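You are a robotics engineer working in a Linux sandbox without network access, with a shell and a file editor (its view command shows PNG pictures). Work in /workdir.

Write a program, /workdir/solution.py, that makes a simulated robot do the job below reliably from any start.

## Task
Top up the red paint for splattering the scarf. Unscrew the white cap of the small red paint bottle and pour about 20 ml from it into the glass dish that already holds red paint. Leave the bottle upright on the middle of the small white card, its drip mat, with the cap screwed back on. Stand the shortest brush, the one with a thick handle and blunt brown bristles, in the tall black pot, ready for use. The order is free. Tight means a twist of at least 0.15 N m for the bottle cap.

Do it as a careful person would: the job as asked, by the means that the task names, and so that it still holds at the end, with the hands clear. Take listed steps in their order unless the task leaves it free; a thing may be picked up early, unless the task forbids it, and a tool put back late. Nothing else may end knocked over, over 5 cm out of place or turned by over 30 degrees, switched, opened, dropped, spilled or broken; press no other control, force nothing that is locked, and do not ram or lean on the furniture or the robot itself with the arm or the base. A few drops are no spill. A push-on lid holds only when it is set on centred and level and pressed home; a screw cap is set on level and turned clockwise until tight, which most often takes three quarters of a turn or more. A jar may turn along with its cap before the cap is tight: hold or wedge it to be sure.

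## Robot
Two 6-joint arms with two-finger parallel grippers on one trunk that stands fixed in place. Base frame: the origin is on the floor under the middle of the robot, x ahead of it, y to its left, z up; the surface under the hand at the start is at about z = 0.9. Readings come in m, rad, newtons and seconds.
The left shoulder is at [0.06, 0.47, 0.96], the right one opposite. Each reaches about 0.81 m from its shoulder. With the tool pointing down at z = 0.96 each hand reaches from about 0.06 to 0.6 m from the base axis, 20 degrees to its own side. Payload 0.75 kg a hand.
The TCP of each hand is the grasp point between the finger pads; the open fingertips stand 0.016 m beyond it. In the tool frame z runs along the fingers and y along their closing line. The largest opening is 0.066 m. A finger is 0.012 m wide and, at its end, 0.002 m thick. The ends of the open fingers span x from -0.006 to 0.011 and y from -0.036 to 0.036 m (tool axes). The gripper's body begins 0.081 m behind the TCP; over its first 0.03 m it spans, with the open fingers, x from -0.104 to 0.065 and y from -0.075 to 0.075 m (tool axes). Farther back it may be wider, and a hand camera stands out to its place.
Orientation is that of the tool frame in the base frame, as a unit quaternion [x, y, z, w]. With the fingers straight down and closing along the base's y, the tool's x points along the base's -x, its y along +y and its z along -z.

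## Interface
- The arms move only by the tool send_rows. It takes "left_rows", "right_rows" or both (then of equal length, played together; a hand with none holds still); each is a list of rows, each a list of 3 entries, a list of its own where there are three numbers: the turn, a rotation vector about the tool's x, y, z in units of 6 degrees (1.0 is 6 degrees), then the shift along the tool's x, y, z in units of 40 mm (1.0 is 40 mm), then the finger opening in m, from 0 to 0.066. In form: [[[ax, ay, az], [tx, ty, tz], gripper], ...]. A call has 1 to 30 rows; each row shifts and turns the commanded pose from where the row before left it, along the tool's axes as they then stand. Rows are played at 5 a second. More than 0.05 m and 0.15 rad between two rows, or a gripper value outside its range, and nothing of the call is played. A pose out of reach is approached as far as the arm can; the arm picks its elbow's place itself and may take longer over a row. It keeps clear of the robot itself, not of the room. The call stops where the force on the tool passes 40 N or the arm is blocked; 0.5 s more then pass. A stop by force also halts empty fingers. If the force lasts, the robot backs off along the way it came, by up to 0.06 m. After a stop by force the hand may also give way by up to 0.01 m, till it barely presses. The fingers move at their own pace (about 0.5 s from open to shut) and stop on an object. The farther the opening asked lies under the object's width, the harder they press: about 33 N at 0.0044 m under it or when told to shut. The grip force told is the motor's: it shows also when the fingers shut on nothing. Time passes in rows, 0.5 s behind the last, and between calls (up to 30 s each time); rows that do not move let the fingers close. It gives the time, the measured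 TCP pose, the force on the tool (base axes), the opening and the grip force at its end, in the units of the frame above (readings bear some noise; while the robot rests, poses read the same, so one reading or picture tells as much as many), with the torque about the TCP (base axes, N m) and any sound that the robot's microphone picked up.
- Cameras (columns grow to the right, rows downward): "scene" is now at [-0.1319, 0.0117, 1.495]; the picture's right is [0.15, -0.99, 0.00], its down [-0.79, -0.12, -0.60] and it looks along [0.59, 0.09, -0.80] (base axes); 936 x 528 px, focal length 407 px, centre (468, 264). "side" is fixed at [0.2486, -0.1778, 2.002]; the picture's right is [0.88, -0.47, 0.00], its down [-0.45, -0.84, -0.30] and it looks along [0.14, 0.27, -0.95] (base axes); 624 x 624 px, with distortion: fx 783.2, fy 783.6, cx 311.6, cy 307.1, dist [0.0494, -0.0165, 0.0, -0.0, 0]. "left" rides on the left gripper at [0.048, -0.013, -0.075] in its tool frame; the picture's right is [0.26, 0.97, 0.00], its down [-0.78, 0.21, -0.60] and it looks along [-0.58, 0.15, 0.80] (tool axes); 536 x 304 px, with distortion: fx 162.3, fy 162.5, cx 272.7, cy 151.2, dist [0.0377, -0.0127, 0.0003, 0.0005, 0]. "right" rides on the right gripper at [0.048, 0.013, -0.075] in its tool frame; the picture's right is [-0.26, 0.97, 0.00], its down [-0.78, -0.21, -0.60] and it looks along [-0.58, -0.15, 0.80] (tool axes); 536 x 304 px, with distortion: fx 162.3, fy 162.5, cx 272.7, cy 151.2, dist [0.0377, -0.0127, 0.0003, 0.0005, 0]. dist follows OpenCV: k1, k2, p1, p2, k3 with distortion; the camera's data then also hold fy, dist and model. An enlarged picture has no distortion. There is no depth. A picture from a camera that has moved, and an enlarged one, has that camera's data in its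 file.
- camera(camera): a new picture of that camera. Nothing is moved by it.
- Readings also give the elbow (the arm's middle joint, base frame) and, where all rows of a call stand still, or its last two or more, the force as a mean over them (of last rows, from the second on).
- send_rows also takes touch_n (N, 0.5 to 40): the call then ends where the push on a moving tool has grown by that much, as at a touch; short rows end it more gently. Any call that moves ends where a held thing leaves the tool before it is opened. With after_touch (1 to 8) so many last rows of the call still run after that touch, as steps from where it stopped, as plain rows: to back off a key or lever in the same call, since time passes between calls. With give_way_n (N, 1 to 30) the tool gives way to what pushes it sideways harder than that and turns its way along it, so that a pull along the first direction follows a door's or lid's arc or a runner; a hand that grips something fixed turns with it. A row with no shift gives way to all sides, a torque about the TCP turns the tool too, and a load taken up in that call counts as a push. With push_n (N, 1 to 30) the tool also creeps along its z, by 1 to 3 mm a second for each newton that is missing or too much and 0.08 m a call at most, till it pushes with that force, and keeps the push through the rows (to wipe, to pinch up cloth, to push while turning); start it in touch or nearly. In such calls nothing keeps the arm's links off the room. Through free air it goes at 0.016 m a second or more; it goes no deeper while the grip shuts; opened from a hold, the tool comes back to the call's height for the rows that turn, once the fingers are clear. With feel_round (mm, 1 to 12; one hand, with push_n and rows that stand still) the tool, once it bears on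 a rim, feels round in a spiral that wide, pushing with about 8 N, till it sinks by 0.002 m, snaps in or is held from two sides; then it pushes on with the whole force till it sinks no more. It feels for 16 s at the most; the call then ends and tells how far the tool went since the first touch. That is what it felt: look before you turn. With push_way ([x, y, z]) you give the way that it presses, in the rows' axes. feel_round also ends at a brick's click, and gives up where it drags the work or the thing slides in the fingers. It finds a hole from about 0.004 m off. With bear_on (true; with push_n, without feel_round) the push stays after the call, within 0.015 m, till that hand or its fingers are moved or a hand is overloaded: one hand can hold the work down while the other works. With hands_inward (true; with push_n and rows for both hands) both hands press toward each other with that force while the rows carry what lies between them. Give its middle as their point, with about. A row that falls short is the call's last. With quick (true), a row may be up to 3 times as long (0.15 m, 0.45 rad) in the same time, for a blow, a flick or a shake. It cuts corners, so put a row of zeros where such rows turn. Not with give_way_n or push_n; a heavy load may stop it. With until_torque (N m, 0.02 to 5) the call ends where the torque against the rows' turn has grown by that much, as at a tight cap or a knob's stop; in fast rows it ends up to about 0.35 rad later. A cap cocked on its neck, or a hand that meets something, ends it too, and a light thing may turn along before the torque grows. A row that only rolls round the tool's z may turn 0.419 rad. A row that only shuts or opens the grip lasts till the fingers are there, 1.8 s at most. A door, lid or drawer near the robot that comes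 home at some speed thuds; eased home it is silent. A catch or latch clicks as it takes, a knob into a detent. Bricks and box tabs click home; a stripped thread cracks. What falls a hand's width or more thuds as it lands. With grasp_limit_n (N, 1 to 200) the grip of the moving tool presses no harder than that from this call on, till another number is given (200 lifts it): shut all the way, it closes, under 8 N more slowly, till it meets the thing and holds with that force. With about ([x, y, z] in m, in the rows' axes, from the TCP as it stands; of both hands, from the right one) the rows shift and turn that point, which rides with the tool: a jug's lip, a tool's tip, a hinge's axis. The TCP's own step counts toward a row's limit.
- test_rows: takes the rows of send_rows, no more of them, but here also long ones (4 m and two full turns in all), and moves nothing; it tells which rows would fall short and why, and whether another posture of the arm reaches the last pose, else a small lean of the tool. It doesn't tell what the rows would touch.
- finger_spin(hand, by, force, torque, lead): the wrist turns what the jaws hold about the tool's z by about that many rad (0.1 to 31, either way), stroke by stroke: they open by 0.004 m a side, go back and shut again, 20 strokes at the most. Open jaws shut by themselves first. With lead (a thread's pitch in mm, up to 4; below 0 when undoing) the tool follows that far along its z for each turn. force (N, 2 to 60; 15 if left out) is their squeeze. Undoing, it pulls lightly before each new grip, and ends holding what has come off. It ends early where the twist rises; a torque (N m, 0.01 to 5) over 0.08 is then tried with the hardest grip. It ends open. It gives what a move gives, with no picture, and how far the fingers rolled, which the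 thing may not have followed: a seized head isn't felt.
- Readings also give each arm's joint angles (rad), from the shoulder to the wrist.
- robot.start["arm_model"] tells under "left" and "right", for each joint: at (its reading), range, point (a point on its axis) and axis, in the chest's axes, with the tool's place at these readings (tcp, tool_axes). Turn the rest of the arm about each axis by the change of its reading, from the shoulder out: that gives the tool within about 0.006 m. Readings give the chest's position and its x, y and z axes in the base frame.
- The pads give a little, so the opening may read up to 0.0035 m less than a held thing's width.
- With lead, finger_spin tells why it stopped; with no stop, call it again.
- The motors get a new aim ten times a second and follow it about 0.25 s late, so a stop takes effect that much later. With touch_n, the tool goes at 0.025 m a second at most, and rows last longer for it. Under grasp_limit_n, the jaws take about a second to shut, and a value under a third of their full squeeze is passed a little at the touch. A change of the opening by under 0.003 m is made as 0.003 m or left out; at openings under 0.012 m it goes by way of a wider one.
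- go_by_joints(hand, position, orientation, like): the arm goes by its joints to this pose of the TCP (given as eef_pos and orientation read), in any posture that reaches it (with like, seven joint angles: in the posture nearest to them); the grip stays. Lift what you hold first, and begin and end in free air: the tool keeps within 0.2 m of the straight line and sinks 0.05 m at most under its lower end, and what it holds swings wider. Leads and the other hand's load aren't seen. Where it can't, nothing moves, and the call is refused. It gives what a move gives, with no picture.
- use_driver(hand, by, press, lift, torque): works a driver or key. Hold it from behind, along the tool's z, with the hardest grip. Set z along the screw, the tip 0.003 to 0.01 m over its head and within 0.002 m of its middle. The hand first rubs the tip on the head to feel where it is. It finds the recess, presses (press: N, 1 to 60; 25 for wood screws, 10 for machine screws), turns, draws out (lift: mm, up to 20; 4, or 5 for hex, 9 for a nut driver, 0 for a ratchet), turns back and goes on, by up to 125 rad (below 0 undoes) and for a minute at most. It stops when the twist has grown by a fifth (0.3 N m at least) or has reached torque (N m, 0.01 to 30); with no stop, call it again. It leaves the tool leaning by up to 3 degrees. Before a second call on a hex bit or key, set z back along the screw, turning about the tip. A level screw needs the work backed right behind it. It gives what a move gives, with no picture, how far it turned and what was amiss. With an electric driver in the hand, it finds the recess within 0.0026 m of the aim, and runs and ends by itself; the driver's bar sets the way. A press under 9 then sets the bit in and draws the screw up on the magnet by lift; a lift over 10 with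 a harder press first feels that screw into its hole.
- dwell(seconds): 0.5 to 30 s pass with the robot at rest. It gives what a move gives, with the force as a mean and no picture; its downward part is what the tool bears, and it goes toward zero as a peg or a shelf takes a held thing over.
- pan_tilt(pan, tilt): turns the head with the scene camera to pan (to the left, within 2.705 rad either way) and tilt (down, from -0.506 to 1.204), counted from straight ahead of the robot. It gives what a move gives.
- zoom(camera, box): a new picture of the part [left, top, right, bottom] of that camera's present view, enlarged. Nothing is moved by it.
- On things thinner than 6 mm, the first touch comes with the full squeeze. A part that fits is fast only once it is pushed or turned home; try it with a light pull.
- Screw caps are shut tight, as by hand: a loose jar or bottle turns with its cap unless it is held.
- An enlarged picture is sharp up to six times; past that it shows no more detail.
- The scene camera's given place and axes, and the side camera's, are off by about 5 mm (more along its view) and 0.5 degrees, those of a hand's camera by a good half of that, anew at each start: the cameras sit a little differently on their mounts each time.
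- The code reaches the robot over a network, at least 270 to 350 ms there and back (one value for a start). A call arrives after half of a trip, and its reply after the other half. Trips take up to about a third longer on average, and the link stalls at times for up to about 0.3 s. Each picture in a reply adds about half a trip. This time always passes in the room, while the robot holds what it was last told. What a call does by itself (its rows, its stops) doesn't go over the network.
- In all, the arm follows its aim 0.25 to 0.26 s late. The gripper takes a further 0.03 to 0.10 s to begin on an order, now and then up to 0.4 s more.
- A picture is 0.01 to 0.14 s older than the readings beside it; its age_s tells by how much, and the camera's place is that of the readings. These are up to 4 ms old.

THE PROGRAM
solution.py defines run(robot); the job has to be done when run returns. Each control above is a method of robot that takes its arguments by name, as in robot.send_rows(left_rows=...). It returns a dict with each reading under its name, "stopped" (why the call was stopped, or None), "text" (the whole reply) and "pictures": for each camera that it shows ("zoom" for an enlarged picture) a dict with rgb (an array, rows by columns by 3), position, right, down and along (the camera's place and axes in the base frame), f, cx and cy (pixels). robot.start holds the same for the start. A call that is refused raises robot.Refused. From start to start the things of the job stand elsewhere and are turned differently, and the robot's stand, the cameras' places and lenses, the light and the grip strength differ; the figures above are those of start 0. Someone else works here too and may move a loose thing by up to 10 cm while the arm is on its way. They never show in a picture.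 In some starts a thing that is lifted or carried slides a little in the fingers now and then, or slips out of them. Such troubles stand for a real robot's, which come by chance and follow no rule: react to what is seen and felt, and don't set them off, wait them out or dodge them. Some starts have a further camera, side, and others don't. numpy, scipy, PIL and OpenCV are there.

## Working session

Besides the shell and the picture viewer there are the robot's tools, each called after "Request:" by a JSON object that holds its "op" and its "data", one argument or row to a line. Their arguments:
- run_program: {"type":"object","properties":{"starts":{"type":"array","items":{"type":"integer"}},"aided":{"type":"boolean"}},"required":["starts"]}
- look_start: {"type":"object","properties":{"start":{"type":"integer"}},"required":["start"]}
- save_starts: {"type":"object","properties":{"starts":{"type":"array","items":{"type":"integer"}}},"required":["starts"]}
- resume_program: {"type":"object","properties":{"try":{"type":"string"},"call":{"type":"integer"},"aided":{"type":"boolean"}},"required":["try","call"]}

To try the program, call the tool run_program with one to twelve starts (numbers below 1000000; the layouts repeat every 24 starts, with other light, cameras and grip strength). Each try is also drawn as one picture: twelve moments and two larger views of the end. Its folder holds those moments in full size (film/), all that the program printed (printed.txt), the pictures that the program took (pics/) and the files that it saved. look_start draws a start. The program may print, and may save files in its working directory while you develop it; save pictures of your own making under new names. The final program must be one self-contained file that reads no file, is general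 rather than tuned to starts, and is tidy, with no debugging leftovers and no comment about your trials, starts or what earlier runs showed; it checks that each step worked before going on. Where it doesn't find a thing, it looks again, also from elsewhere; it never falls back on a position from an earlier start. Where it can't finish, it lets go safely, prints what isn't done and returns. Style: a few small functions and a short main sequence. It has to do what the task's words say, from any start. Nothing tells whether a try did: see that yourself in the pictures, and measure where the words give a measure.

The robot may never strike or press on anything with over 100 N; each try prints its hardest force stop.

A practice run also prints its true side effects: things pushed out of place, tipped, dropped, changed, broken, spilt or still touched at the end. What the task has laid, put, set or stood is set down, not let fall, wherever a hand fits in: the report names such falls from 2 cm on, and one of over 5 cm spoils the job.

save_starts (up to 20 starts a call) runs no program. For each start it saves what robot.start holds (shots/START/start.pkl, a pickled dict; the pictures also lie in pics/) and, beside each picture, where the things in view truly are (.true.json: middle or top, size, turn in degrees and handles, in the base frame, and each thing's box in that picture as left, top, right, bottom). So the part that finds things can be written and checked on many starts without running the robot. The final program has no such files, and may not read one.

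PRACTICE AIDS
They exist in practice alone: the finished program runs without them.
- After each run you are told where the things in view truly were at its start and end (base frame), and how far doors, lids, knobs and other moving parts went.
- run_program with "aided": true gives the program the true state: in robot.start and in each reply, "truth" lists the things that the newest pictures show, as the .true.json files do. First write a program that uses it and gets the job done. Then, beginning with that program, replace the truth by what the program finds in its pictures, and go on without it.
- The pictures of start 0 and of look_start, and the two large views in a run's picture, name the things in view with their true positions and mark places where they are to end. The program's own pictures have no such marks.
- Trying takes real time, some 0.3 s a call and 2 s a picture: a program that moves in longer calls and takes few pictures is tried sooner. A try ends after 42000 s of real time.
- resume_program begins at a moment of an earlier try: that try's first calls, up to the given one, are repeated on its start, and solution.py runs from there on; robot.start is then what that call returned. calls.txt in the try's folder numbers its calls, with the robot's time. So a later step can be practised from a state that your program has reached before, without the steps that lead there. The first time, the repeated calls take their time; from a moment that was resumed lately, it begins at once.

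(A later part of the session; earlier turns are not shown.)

View /workdir/dev/m.png

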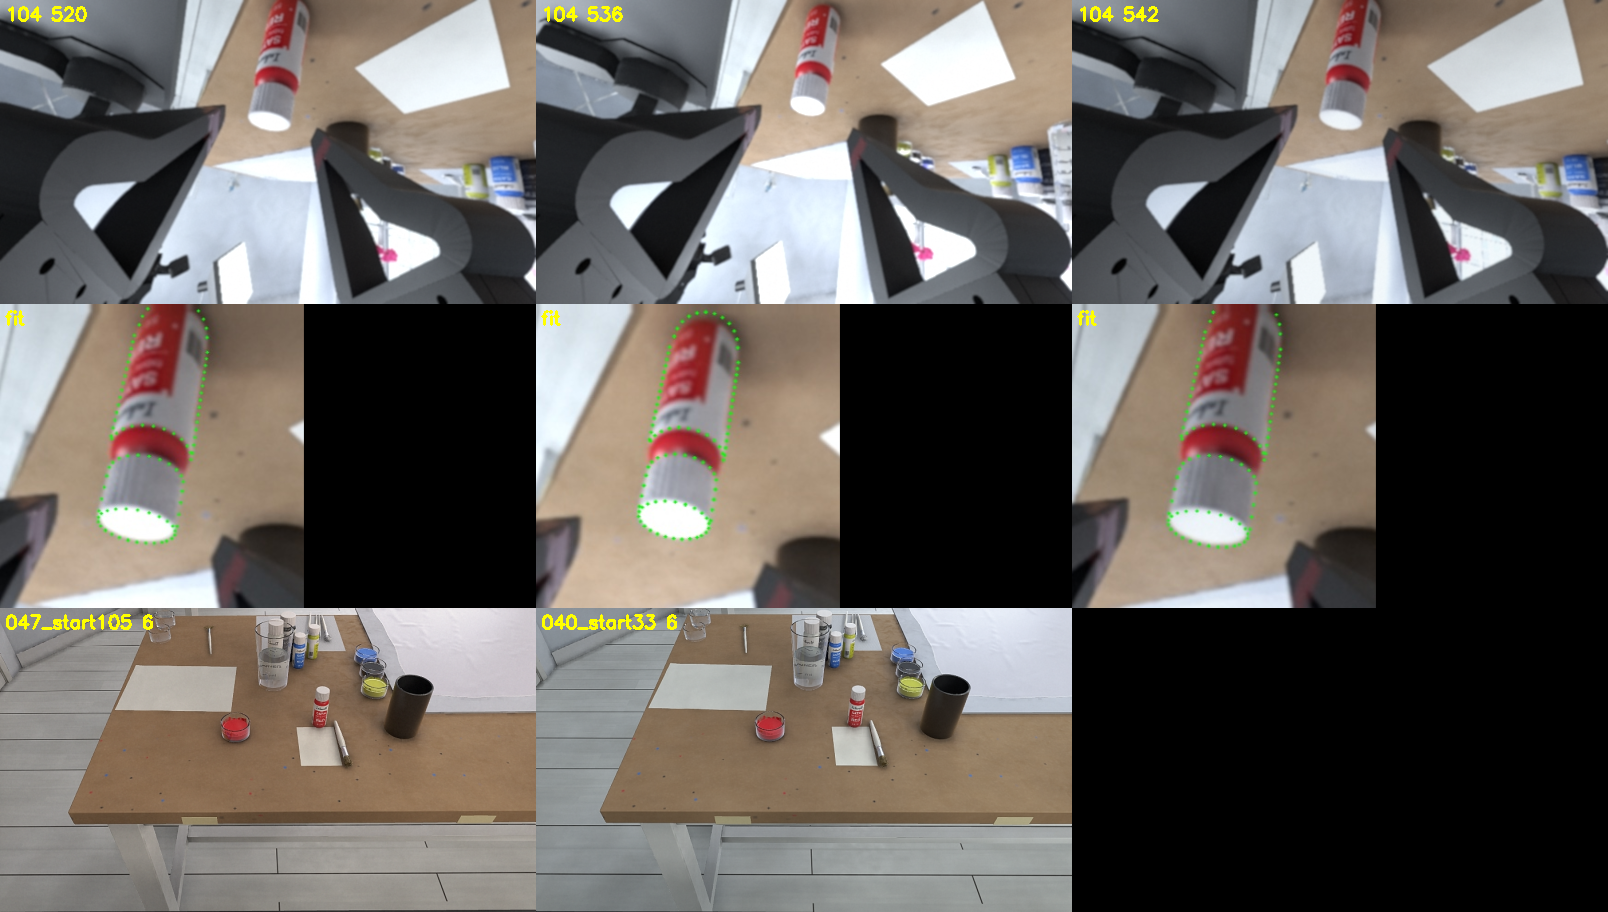

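```bash
cd /workdir; ls; ls dev; wc -l src/*.py; cat dev/sum.sh; cat dev/build.py
```

```text
dev
old
pics
runs
shots
solution.py
src
start0
__pycache__
bs.pkl
build.py
camfit.pkl
camfit2.pkl
core.py
core_old.py
e1.py
e2.py
e3.py
e4.py
e40.py
e41.py
e42.py
e5.py
e6.py
e7.py
e8.py
ed.py
efit.py
exp_cap.py
exp_capdrop.py
exp_dish.py
fm.py
hooks.py
lib0.py
m.png
m0.png
m1.png
m1.py
mont.py
o1.txt
o2.txt
off.py
pm.py
pv.py
src_v1
src_v2
src_v3
src_v4
src_v5
src_v6
sum.sh
t1.py
t10.py
t11.py
t12.py
t13.py
t14.py
t15.py
t16.py
t17.py
t18.py
t19.py
t2.py
t20.py
t21.py
t22.py
t23.py
t24.py
t25.py
t26.py
t27.py
t28.py
t29.py
t3.py
t30.py
t31.py
t32.py
t33.py
t34.py
t35.py
t36.py
t37.py
t38.py
t39.py
t4.py
t40.py
t41.py
t42.py
t43.py
t5.py
t6.py
t7.py
t8.py
t9.py
x1.py
x2.py
x3.py
  185 src/a_geometry.py
  198 src/b_vision.py
  114 src/c_things.py
  194 src/d_arm.py
  336 src/e_cell.py
  202 src/f_moves.py
   75 src/g_brush.py
  137 src/h_bottle.py
  201 src/i_cap.py
  131 src/j_pour.py
   64 src/k_main.py
 1837 total
#!/bin/bash
# short summary of runs
for d in /workdir/runs/$1_start*; do echo "##### $d"; grep -E "^!!|calibrated|poured|tighten.*True|on card|STOPPED|SOUND|in pot|lying plans|regripped|^== " $d/log.txt | grep -v "torque grew" | cut -c1-140 | sed 's/== c0*\([0-9]*\)_\([a-z_]*\).*/<\2@\1>/' | tr '\n' ';' | sed 's/poured/p/g'; echo; done
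"""build.py [final | RUN CALL]: solution.py as one file, with or without the development hooks"""
import sys,glob,re
parts=[open(f).read().strip('\n') for f in sorted(glob.glob('/workdir/src/*.py'))]
s='\n\n\n'.join(parts)+'\n'
if sys.argv[1:]==['final']: s=''.join(l for l in s.splitlines(True) if not l.rstrip().endswith('#D'))
else: s+='\n\n'+open('/workdir/dev/hooks.py').read()
if len(sys.argv)>2: s+=f'\nRESUME[0]="{glob.glob(f"/workdir/runs/{sys.argv[1]}/c{int(sys.argv[2]):04d}_*.pkl")[0]}"\n'
open('/workdir/solution.py','w').write(s)
```

```bash
cd /workdir; cat src/a_geometry.py src/b_vision.py
```

```text
"""Stand the stencil brush in the pot, pour 20 ml of red paint into its dish, and leave the bottle shut on its card.

The things are found by their colours and outlines, and serve to calibrate the cameras and the arms. The left hand
holds and tilts the bottle while the right one works the cap, and the amount poured is read from the level in the dish.
"""
from contextlib import closing, suppress
from copy import copy
from itertools import product

import cv2
import numpy as np
from scipy.spatial.distance import cdist
from scipy.spatial.transform import Rotation

# ---------------------------------------------------------------- geometry

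MM = 0.001
DEG = np.pi / 180
TABLE = 0.9
UP = np.array([0.0, 0.0, 1.0])


def first_item(plan):
    return plan[0]


def unit(v):
    return v / np.linalg.norm(v, axis=-1, keepdims=True)


def shift(x=0.0, y=0.0, z=0.0):
    T = np.eye(4)
    T[:3, 3] = x, y, z
    return T


def turn(axis, angle):
    """Rotation about the x (0), y (1) or z (2) axis as a 4 x 4 pose."""
    T, i, j = np.eye(4), (axis + 1) % 3, (axis + 2) % 3
    T[i, i] = T[j, j] = np.cos(angle)
    T[j, i] = np.sin(angle)
    T[i, j] = -T[j, i]
    return T


def motion(v):
    """Pose from a shift and a rotation vector."""
    T = shift(*v[:3])
    T[:3, :3] = cv2.Rodrigues(np.asarray(v[3:6], float))[0]
    return T


def twist(T):
    """Shift and rotation vector of a pose."""
    return np.r_[T[:3, 3], Rotation.from_matrix(T[:3, :3]).as_rotvec()]


def inv(T):
    out = np.eye(4)
    out[:3, :3] = T[:3, :3].T
    out[:3, 3] = -T[:3, 3] @ T[:3, :3]
    return out


def apply(T, points):
    return points @ T[:3, :3].T + T[:3, 3]


def angle_between(a, b):
    return np.arccos(np.clip(unit(a) @ unit(b), -1, 1))


def apart(A, B):
    """The distance between two poses, seen from above."""
    return np.linalg.norm(A[:2, 3] - B[:2, 3])


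def between(A, B, step, turn_step):
    """Poses on the straight way from A (left out) to B."""
    v = twist(inv(A) @ B)
    n = int(max(1, np.ceil(np.linalg.norm(v[:3]) / step), np.ceil(np.linalg.norm(v[3:]) / turn_step)))
    return [A @ motion(v * (i + 1) / n) for i in range(n)]


def above(T, height):
    return shift(z=height) @ T


def behind(T, distance):
    return T @ shift(z=-distance)


def upright(T, place):
    """The pose stood upright at a place, without turning it about the vertical."""
    return shift(*place[:3, 3]) @ turn(2, np.arctan2(T[1, 0] - T[0, 1], T[0, 0] + T[1, 1]))


def grid(xs, ys, zs):
    """All combinations of the coordinates, given in mm."""
    return np.stack(np.meshgrid(xs, ys, zs), -1).reshape(-1, 3) * MM


def circle(radius, z, n=12):
    a = np.arange(n) * 2 * np.pi / n
    return np.stack([radius * np.cos(a), radius * np.sin(a), z + 0 * a], 1) * MM


def arc(radius, z):
    """Points on the side of a circle that faces -x."""
    return circle(radius, z, 14)[5:10]


def balls(points, radius):
    return np.c_[points, np.full(len(points), radius * MM)]


def carry(T, spheres):
    return np.c_[apply(T, spheres[:, :3]), spheres[:, 3]]


def lowest(spheres):
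    return (spheres[:, 2] - spheres[:, 3]).min()


def gaps(spheres, cylinders):
    """Distances between balls and upright cylinders (x, y, radius, top)."""
    side = np.linalg.norm(spheres[:, None, :2] - cylinders[:, :2], axis=2) - cylinders[:, 2]
    over = spheres[:, 2:3] - cylinders[:, 3]
    return np.where((side > 0) & (over > 0), np.hypot(side, over), np.maximum(side, over)) - spheres[:, 3:]


def ball_gap(a, b):
    return (cdist(a[:, :3], b[:, :3]) - a[:, 3:] - b[:, 3]).min()


# ---------------------------------------------------------------- kinematics

SIGN = {"left": -1, "right": 1}
UPPER_ARM, FOREARM, HAND, ELBOW_OFFSET = 0.3059, 0.3, 0.1998, 0.1966
JOINT_LOW = np.array([-3.054, -1.815, 0.035, -3.054, -1.833, -3.054])
JOINT_HIGH = np.array([3.054, 1.222, 3.106, 3.054, 2.199, 3.054])
LINK_TO_TOOL = turn(1, np.pi / 2)


def shoulder(hand):
    return np.array([0.06, -0.47 * SIGN[hand], 0.96])


def tool_pose(point, heading, pitch, roll=0.0):
    """TCP at the point, the fingers pointing along the heading and down by the pitch."""
    return shift(*point) @ turn(2, heading) @ turn(1, pitch) @ turn(0, roll) @ LINK_TO_TOOL


def bearing(hand, point):
    d = point[:2] - shoulder(hand)[:2]
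    return np.arctan2(d[1], d[0])


def links(hand, q):
    """Elbow and wrist points and the tool's pose for six joint angles."""
    s = SIGN[hand]
    base = shift(*shoulder(hand)) @ turn(2, s * q[0])
    elbow = base @ turn(1, q[1] + ELBOW_OFFSET) @ shift(z=UPPER_ARM)
    wrist = elbow @ turn(1, q[2] - ELBOW_OFFSET - np.pi / 2) @ shift(FOREARM)
    tool = wrist @ turn(0, s * q[3]) @ turn(1, q[4]) @ turn(0, s * q[5]) @ shift(HAND) @ LINK_TO_TOOL
    return elbow[:3, 3], wrist[:3, 3], tool


def postures(hand, T, offsets):
    """The readings of the joints, elbow up, that put the tool at T when they lie short of the truth by the offsets."""
    w = T[:3, 3] - HAND * T[:3, 2] - shoulder(hand)
    d = np.linalg.norm(w)
    if not 0.1 < d < UPPER_ARM + FOREARM:
        return []
    yaw, lean = np.arctan2(w[1], w[0]), np.arctan2(np.hypot(w[0], w[1]), w[2])
    upper = lean - np.arccos((UPPER_ARM**2 + d * d - FOREARM**2) / (2 * UPPER_ARM * d)) - ELBOW_OFFSET
    fore = lean + np.arccos((FOREARM**2 + d * d - UPPER_ARM**2) / (2 * FOREARM * d))
    W = (turn(2, yaw) @ turn(1, fore - np.pi / 2)).T @ T @ LINK_TO_TOOL.T
    s, bend = SIGN[hand], np.arccos(np.clip(W[0, 0], -1, 1))
    found = [np.array([s * yaw, upper, fore - upper, s * np.arctan2(f * W[1, 0], -f * W[2, 0]), f * bend,
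                       s * np.arctan2(f * W[0, 1], f * W[0, 2])]) for f in (1, -1)]
    found = [(q - offsets + np.pi) % (2 * np.pi) - np.pi for q in found]
    return [q for q in found if (q > JOINT_LOW).all() and (q < JOINT_HIGH).all()]


# ---------------------------------------------------------------- pictures

class View:
    """A picture without distortion, with the pose that its camera was read to have."""

    def __init__(self, picture):
        rgb, self.f = picture["rgb"], picture["f"]
        self.centre = np.array([picture["cx"], picture["cy"]]) - 0.5
        if "dist" in picture:
            lens = np.array([[self.f, 0, self.centre[0]], [0, picture["fy"], self.centre[1]], [0, 0, 1]])
            self.f, self.centre = 2 * self.f, 2 * self.centre
            ideal = np.array([[self.f, 0, self.centre[0]], [0, self.f, self.centre[1]], [0, 0, 1]])
            size = 2 * rgb.shape[1], 2 * rgb.shape[0]
            maps = cv2.initUndistortRectifyMap(lens, picture["dist"], None, ideal, size, cv2.CV_32FC1)
            rgb = cv2.remap(rgb, *maps, cv2.INTER_CUBIC, borderMode=cv2.BORDER_REPLICATE)
        self.rgb = rgb
        self.size = np.array(rgb.shape[1::-1])
        self.lab = cv2.GaussianBlur(cv2.cvtColor(rgb, cv2.COLOR_RGB2LAB).astype(np.float32), (0, 0), 1.1)
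        u, _, v = np.linalg.svd(np.stack([picture["right"], picture["down"], picture["along"]], 1))
        self.read = shift(*picture["position"])
        self.read[:3, :3] = u @ v
        self.pose = self.read
        self.blockers = np.zeros((0, 4))

    def pixels(self, points):
        """Where points given in the camera's frame show."""
        return self.centre + self.f * points[..., :2] / np.maximum(points[..., 2:], 1e-3)

    def project(self, points):
        return self.pixels(apply(inv(self.pose), points))

    def inside(self, pixels, border=4):
        return ((pixels > border) & (pixels < self.size - 1 - border)).all(-1)

    def hidden(self, points):
        """Which points, given in the camera's frame, lie behind one of the blocking balls."""
        centres, radii = self.blockers[:, :3], self.blockers[:, 3]
        along = unit(points) @ centres.T
        near = (centres ** 2).sum(1) - along ** 2 < radii ** 2
        return (near & (along > 0) & (along < np.linalg.norm(points, axis=1)[:, None])).any(1)


def sample(image, pixels):
    """The image's values at an array of pixels of any shape."""
    flat = pixels.reshape(-1, 2).astype(np.float32)
    padded = np.resize(flat, (-(-len(flat) // 1024), 1024, 2))
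    values = cv2.remap(image, padded, None, cv2.INTER_LINEAR, borderMode=cv2.BORDER_REPLICATE)
    return values.reshape(-1, *image.shape[2:])[:len(flat)].reshape(*pixels.shape[:-1], *image.shape[2:])


# ---------------------------------------------------------------- outlines and their fit to edges

def segment(a, b, gap):
    """Points along an edge, each with the edge's direction."""
    a, b = np.array(a, float), np.array(b, float)
    t = np.linspace(0.05, 0.95, max(3, int(np.linalg.norm(b - a) / gap)))[:, None]
    return np.hstack([a + (b - a) * t, np.tile(unit(b - a), (len(t), 1))])


def polygon(corners, gap):
    edges = np.vstack([segment(a, b, gap) for a, b in zip(corners, np.roll(corners, 1, 0))])
    return lambda eye: edges


def revolved(walls, rings, gap):
    """Outline of a body of revolution about z, in mm.

    A wall is (r0, z0, r1, z1). A ring is (r, z, face): its near half always shows, and its far half
    from above where face is 1 or from below where it is -1.
    """
    def outline(eye):
        eye, parts = eye / MM, []
        towards, distance = np.arctan2(eye[1], eye[0]), max(np.hypot(eye[0], eye[1]), 1e-6)
        for r0, z0, r1, z1 in walls:
            grazing = (r0 + (r1 - r0) / (z1 - z0) * (eye[2] - z0)) / distance
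            if abs(grazing) < 0.95:
                for a in towards + np.arccos(grazing) * np.array([1, -1]):
                    c, s = np.cos(a), np.sin(a)
                    parts.append(segment([r0 * c, r0 * s, z0], [r1 * c, r1 * s, z1], gap))
        for r, z, face in rings:
            a = np.arange(0, 2 * np.pi, gap / r)
            a = a[(distance * np.cos(a - towards) > r) | (face * (eye[2] - z) > 0)]
            parts.append(np.stack([r * np.cos(a), r * np.sin(a), z + 0 * a, -np.sin(a), np.cos(a), 0 * a], 1))
        return np.vstack(parts) * [MM, MM, MM, 1, 1, 1]
    return outline


def placed(outline, T):
    """The outline of a thing that is fixed at T in another frame."""
    def moved(eye):
        edges = outline(apply(inv(T), eye))
        return np.hstack([apply(T, edges[:, :3]), edges[:, 3:] @ T[:3, :3].T])
    return moved


def expected_edges(view, outline, T):
    """The visible outline of a thing at T in the camera's frame: its points, their pixels and normals."""
    edges = outline(inv(T)[:3, 3])
    points = apply(T, edges[:, :3])
    pixels = view.pixels(points)
    along = view.pixels(points + 1e-4 * edges[:, 3:] @ T[:3, :3].T) - pixels + 1e-12
    keep = (points[:, 2] > 0.02) & view.inside(pixels) & ~view.hidden(points)
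    return edges[keep, :3], pixels[keep], unit(along[keep])[:, ::-1] * [1, -1]


def best_overlay(view, pixels, normals, reach, roll, scatter):
    """The pixels shifted by up to reach and turned by up to roll so that they lie on the most edges.

    A shift that is unlikely by its covariance, the scatter, has to earn that by more edges.
    """
    gradient = np.dstack([cv2.Sobel(view.lab, -1, 1, 0), cv2.Sobel(view.lab, -1, 0, 1)]) / 8
    steps = np.arange(-int(reach / 2), int(reach / 2) + 1) * 2
    moves = np.stack(np.meshgrid(steps, steps), -1).reshape(-1, 1, 2)
    cost = 0.02 * (moves @ np.linalg.inv(scatter) * moves).sum((1, 2))
    few = slice(None, None, 1 + len(pixels) // 120)
    middle, best = pixels.mean(0), (-1, pixels)
    turns = int(roll * np.linalg.norm(pixels - middle, axis=1).max() / 4)
    for angle in np.linspace(-roll, roll, 2 * turns + 1) if turns else [0]:
        turned = (pixels - middle) @ turn(2, angle)[:2, :2].T + middle
        at = np.clip(np.round(turned[few] + moves).astype(int), 0, view.size - 1)
        g = gradient[at[..., 1], at[..., 0]]
        across = np.linalg.norm(g[..., :3] * normals[few, :1] + g[..., 3:] * normals[few, 1:], axis=-1)
        score = (across / (across + 4)).mean(1) - cost
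        if score.max() > best[0]:
            best = score.max(), turned + moves[score.argmax()]
    return best[1]


def nearest_edges(view, pixels, normals, reach):
    """The marked edge near each pixel along its normal, and whether there is one."""
    steps = np.arange(-reach - 1, reach + 1.01, 0.5)
    line = sample(view.lab, pixels[:, None] + steps[:, None] * normals[:, None])
    g, steps = np.linalg.norm(line[:, 2:] - line[:, :-2], axis=-1), steps[2:-2]
    a, b, c = g[:, :-2], g[:, 1:-1], g[:, 2:]
    merit = ((b >= a) & (b >= c) & (b > 1.5)) * np.sqrt(b) * np.exp(-(steps / reach) ** 2)
    pick = np.arange(len(g)), merit.argmax(1)
    a, b, c = a[pick], b[pick], c[pick]
    offset = steps[pick[1]] + np.clip(0.25 * (a - c) / np.minimum(a - 2 * b + c, -1e-6), -0.25, 0.25)
    return pixels + offset[:, None] * normals, merit[pick] > 0


def solve(matches, x, spread, noise):
    """Robust least squares: a match is (view, place, points, pixels, normals), x has a prior around zero."""
    def misses(x):
        return np.concatenate([[0]] + [((view.pixels(apply(place(x), points)) - pixels) * normals).sum(1)
                                       for view, place, points, pixels, normals in matches if len(points)])
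    r = misses(x)
    J = np.stack([(misses(x + 1e-3 * s) - r) / 1e-3 for s in np.diag(spread)], 1) / noise
    r, z, dz = r / noise, x / spread, np.zeros(len(x))
    for _ in range(8):
        weighted = J.T / (1 + (r + J @ dz) ** 2) / 4
        dz = -np.linalg.solve(weighted @ J + np.eye(len(x)), weighted @ r + z)
    return x + dz * spread


def overlay_matches(sightings, x, spread, reach, roll):
    """Matches that pull the sightings of one view, as a whole, to where they fit the picture best."""
    view = sightings[0][0]
    found = [expected_edges(view, outline, place(x)) for _, outline, place in sightings]
    pixels, normals = (np.vstack([f[k] for f in found]) for k in (1, 2))
    if len(pixels) < 10:
        return []
    middles = [view.pixels(apply(sightings[0][2](x + dx), found[0][0].mean(0))) for dx in [0, *np.diag(spread)]]
    steps = np.array(middles[1:]) - middles[0]
    moved = best_overlay(view, pixels, normals, reach, roll, steps.T @ steps + 9 * np.eye(2))
    moved = np.split(moved, np.cumsum([len(f[0]) for f in found]))
    return [(view, s[2], f[0], m, f[2]) for s, f, m in zip(sightings, found, moved)]


def edge_matches(sightings, x, reach):
    """For each (view, outline, place(x)) the match of its outline with the picture's edges within reach."""
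    matches = []
    for view, outline, place in sightings:
        points, pixels, normals = expected_edges(view, outline, place(x))
        edges, ok = nearest_edges(view, pixels, normals, reach) if len(points) else (pixels, slice(0))
        matches.append((view, place, points[ok], edges[ok], normals[ok]))
    return matches


def refine(sightings, x, spread, reaches=(10, 6, 4, 2.5, 2)):
    """Fit x so that the sightings lie on the pictures' edges."""
    for reach in reaches:
        x = solve(edge_matches(sightings, x, reach), x, spread, reach / 4)
    return x


def support(sightings, x):
    """The share of the expected outline that lies on edges."""
    hits = [np.zeros(0, bool)]
    for view, outline, place in sightings:
        _, pixels, normals = expected_edges(view, outline, place(x))
        if len(pixels):
            edges, ok = nearest_edges(view, pixels, normals, 3)
            hits.append(ok & (np.linalg.norm(edges - pixels, axis=1) < 1.5))
    hits = np.concatenate(hits)
    return hits.sum() / max(len(hits), 30)
```

```bash
cd /workdir; cat src/c_things.py
```

```text
# ---------------------------------------------------------------- the things and how they are recognised

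# A thing's frame is on the table under it; one that lies has its x along its axis.
BRUSH_AXIS = shift(z=7 * MM) @ turn(1, np.pi / 2)
FALLEN_AXIS = shift(-49 * MM, 0, 17.2 * MM) @ turn(1, np.pi / 2)
GUISES = {"bottle": {"bottle": 1, "open bottle": 1, "fallen bottle": 0.72}}
OUTLINES = {
    "card": polygon(grid([63.5, -63.5], [44.45, -44.45], 0.7)[[0, 1, 3, 2]], 5 * MM),
    "table edge": lambda eye: np.vstack([segment([0, -0.3, z], [0, 0.3, z], 5 * MM) for z in (0, -0.036)]),
    "pot": revolved([(37.9, 20, 39.8, 120)], [(39.9, 124.1, 1)], 6),
    "dish": revolved([], [(34.2, 35.5, 1)], 5),
    "bottle": revolved([(17.2, 5, 17.2, 65), (15.4, 79, 15.4, 96)],
                       [(15.3, 76.9, 0), (15.1, 98.1, 1), (17, 65.6, 0), (16.1, 1, -1)], 4),
    "open bottle": revolved([(17, 5, 17, 65), (10.2, 78, 10.2, 93)],
                            [(10.2, 94.3, 1), (16.9, 65.6, 0), (16.4, 1, 0)], 3),
    "cap": revolved([(15.4, 2, 15.4, 19)], [(15.3, 0, -1), (15.1, 21.2, 1)], 2.5),
    "brush": placed(revolved([(3.7, -72, 7, -8), (7, -3, 6.3, 20), (6.3, 22, 6.8, 50), (7.2, 54, 7.8, 72)],
                             [(7.5, 73, 1), (3, -73.5, -1), (6.3, 20, 0), (7, 52, 0)], 2.5), BRUSH_AXIS),
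}
OUTLINES["fallen bottle"] = placed(OUTLINES["bottle"], FALLEN_AXIS)
BOTTLE_BALLS = np.vstack([balls(circle(12, 5, 8), 5), balls(grid(0, 0, [18, 34, 50, 62]), 17.5), balls(grid(0, 0, 85), 13)])
SHAPES = {
    "bottle": BOTTLE_BALLS,
    "open bottle": BOTTLE_BALLS,
    "fallen bottle": carry(FALLEN_AXIS, BOTTLE_BALLS),
    "cap": balls(circle(8, 8, 6), 8),
    "brush": np.vstack([balls(grid(np.linspace(-70, -30, 6), 0, 7), 5), balls(grid(np.linspace(-20, 66, 9), 0, 7), 7.5)]),
}
RED_BOTTLE = [("red", 0.9, np.vstack([arc(16.9, 67.5), arc(15.5, 72)])), ("red", 0.35, np.vstack([arc(17, z) for z in (3, 15, 30)])),
              ("red", 0, grid(0, [-21, 21], [5, 25, 45, 67]))]
BRUSH_HANDLE = grid([-69, -60, -50, -40, -30, -20, -10, 0, 15, 35, 46], 0, 9)


def upper_side(radius, *heights):
    """Points round the fallen bottle's axis that face upwards."""
    return apply(FALLEN_AXIS, np.vstack([arc(radius, z) for z in heights]))


# A probe is a colour, the share of its points that should have it, and these points.
PROBES = {
    "card": [("white", 1, grid([-59, -51, -20, 20, 51, 59], [-40, -32, 0, 32, 40], 0)),
             ("white", 0, np.vstack([grid([-45, 0, 45], [-58, -50, 50, 58], 0), grid([-77, -69, 69, 77], [-34, 0, 34], 0)]))],
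    "table edge": [("bare", 1, grid([-12, 5, 25], [-300, -150, 0, 150, 300], 0)),
                   ("bare", 0, grid([-4, -25], [-300, -150, 0, 150, 300], -36))],
    "pot": [("dark", 1, grid(0, [-30, -10, 10, 30], [10, 50, 90])), ("dark", 1, circle(28, 124)),
            ("dark", 0, np.vstack([grid(0, [-52, 52], [20, 70, 120]), grid([-54], [-15, 15], 0)]))],
    "dish": [("red", 1, circle(23, 20)), ("red", 1, circle(8, 20, 4)), ("red", 0, circle(44, 20))],
    "bottle": RED_BOTTLE + [("white", 0.9, grid(0, [-9, 0, 9], [86, 98])), ("red", 0, np.vstack([arc(15.4, 80), arc(15.4, 88)]))],
    "fallen bottle": [("red", 0.8, upper_side(16.9, 3)), ("white", 0.8, upper_side(15.4, 85, 94)), ("red", 0, upper_side(15.4, 85, 94)),
                      ("bare", 0, upper_side(10, 20, 35, 50, 65)), ("red", 0, grid([-40, -20, 0, 20], [-24, 24], 17))],
    "open bottle": RED_BOTTLE + [("red", 0.9, np.vstack([arc(10, 82), arc(10, 91)])), ("red", 0, grid(0, [-15, 15], [84, 92]))],
    "cap": [("white", 1, circle(11, 21)), ("new", 0.6, circle(13, 12)), ("new", 0, circle(34, 5))],
    "brush": [("white", 0.9, BRUSH_HANDLE), ("new", 0.7, BRUSH_HANDLE), ("red", 0, BRUSH_HANDLE), ("white", 0, grid([60, 70], 0, 9)),
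              ("new", 0, grid([-84], 0, 0)), *(("new", 0, grid([-60, -30, 0, 30], side, 0)) for side in (-18, 18))],
}
YAWS = {"table edge": np.arange(-15, 16) * DEG, "card": np.arange(-90, 90, 6) * DEG,
        "brush": np.arange(-180, 180, 5) * DEG, "fallen bottle": np.arange(-180, 180, 8) * DEG}
WORK_AREA = grid(np.arange(180, 760, 4), np.arange(-450, 450, 4), TABLE / MM)


def ramp(value, low, high):
    return np.clip((value - low) / (high - low), 0, 1)


def redness(view, points):
    """How red the picture is at these points."""
    light = np.log(sample(view.rgb, view.project(points)) + 6.0)
    return ramp(light[..., 0] - light[..., 1], 0.45, 0.95)


def changes(view, earlier):
    """How much each pixel differs from what an earlier picture showed at that spot of the table."""
    corners = grid([300, 600], [-200, 200], TABLE / MM)
    warp = cv2.getPerspectiveTransform(*(v.project(corners).astype(np.float32) for v in (earlier, view)))
    difference = view.lab - cv2.warpPerspective(earlier.lab, warp, tuple(view.size), borderMode=cv2.BORDER_REPLICATE)
    return ramp(np.linalg.norm(difference - np.median(difference, (0, 1)), axis=2), 7, 16)


def colour_maps(view, earlier=None):
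    """How red, white, dark or like the bare table each pixel is, and how new. With nothing earlier, white counts as new."""
    light = np.log(cv2.GaussianBlur(view.rgb, (0, 0), 0.8).astype(np.float32) + 6)
    pixels = view.project(WORK_AREA[::7])
    tone = light - np.median(sample(light, pixels[view.inside(pixels)]), 0)
    r, g, b = np.moveaxis(tone, 2, 0)
    red, white = ramp(r - g, 0.3, 0.7), ramp(b, 0.25, 0.5) * ramp(g, 0.05, 0.25)
    bare = ramp(-abs(r - b), -0.25, -0.12) * ramp(-abs(g), -0.45, -0.25)
    return {"red": red, "white": white, "bare": bare, "dark": ramp(-r, 0.5, 0.8) * (1 - red),
            "new": changes(view, earlier) * (1 - bare) if earlier else white}


def likeness(view, maps, name, places, yaw=None):
    """How well the colours on and around each of the places fit a thing. With no yaw, its x points away from the camera."""
    x = unit((places - view.pose[:3, 3]) * [1, 1, 0]) if yaw is None else turn(2, yaw)[:3, 0] + 0 * places
    axes, score = np.stack([x, np.cross(UP, x), UP + 0 * x], 1), 1
    for colour, share, points in PROBES[name]:
        seen = sample(maps[colour], view.project(places[:, None] + points @ axes)).mean(1)
        score = score * (np.minimum(seen / share, 0.9 + 0.1 * seen) if share else 1 - 0.8 * seen)
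    return score


def candidates(view, maps, name, places, count=8):
    """The likeliest poses of a thing at any of the places by its colours, each with its score."""
    places = places[view.inside(view.project(places))]
    if name in YAWS:
        places = places[sample(cv2.dilate(maps[PROBES[name][0][0]], np.ones((31, 31))), view.project(places)) > 0.3]
    if not len(places):
        return []
    scores = np.array([likeness(view, maps, name, places, yaw) for yaw in YAWS.get(name, [None])]) * (1 - 0.02 * abs(places[:, 1]))
    yaws, found = YAWS.get(name, np.zeros(1)), []
    for _ in range(count):
        k, i = np.unravel_index(scores.argmax(), scores.shape)
        found.append((scores[k, i], shift(*places[i]) @ turn(2, yaws[k])))
        scores[np.ix_(np.cos(yaws - yaws[k]) > -0.5, np.linalg.norm(places - places[i], axis=1) < 0.02)] = 0
    return found
```

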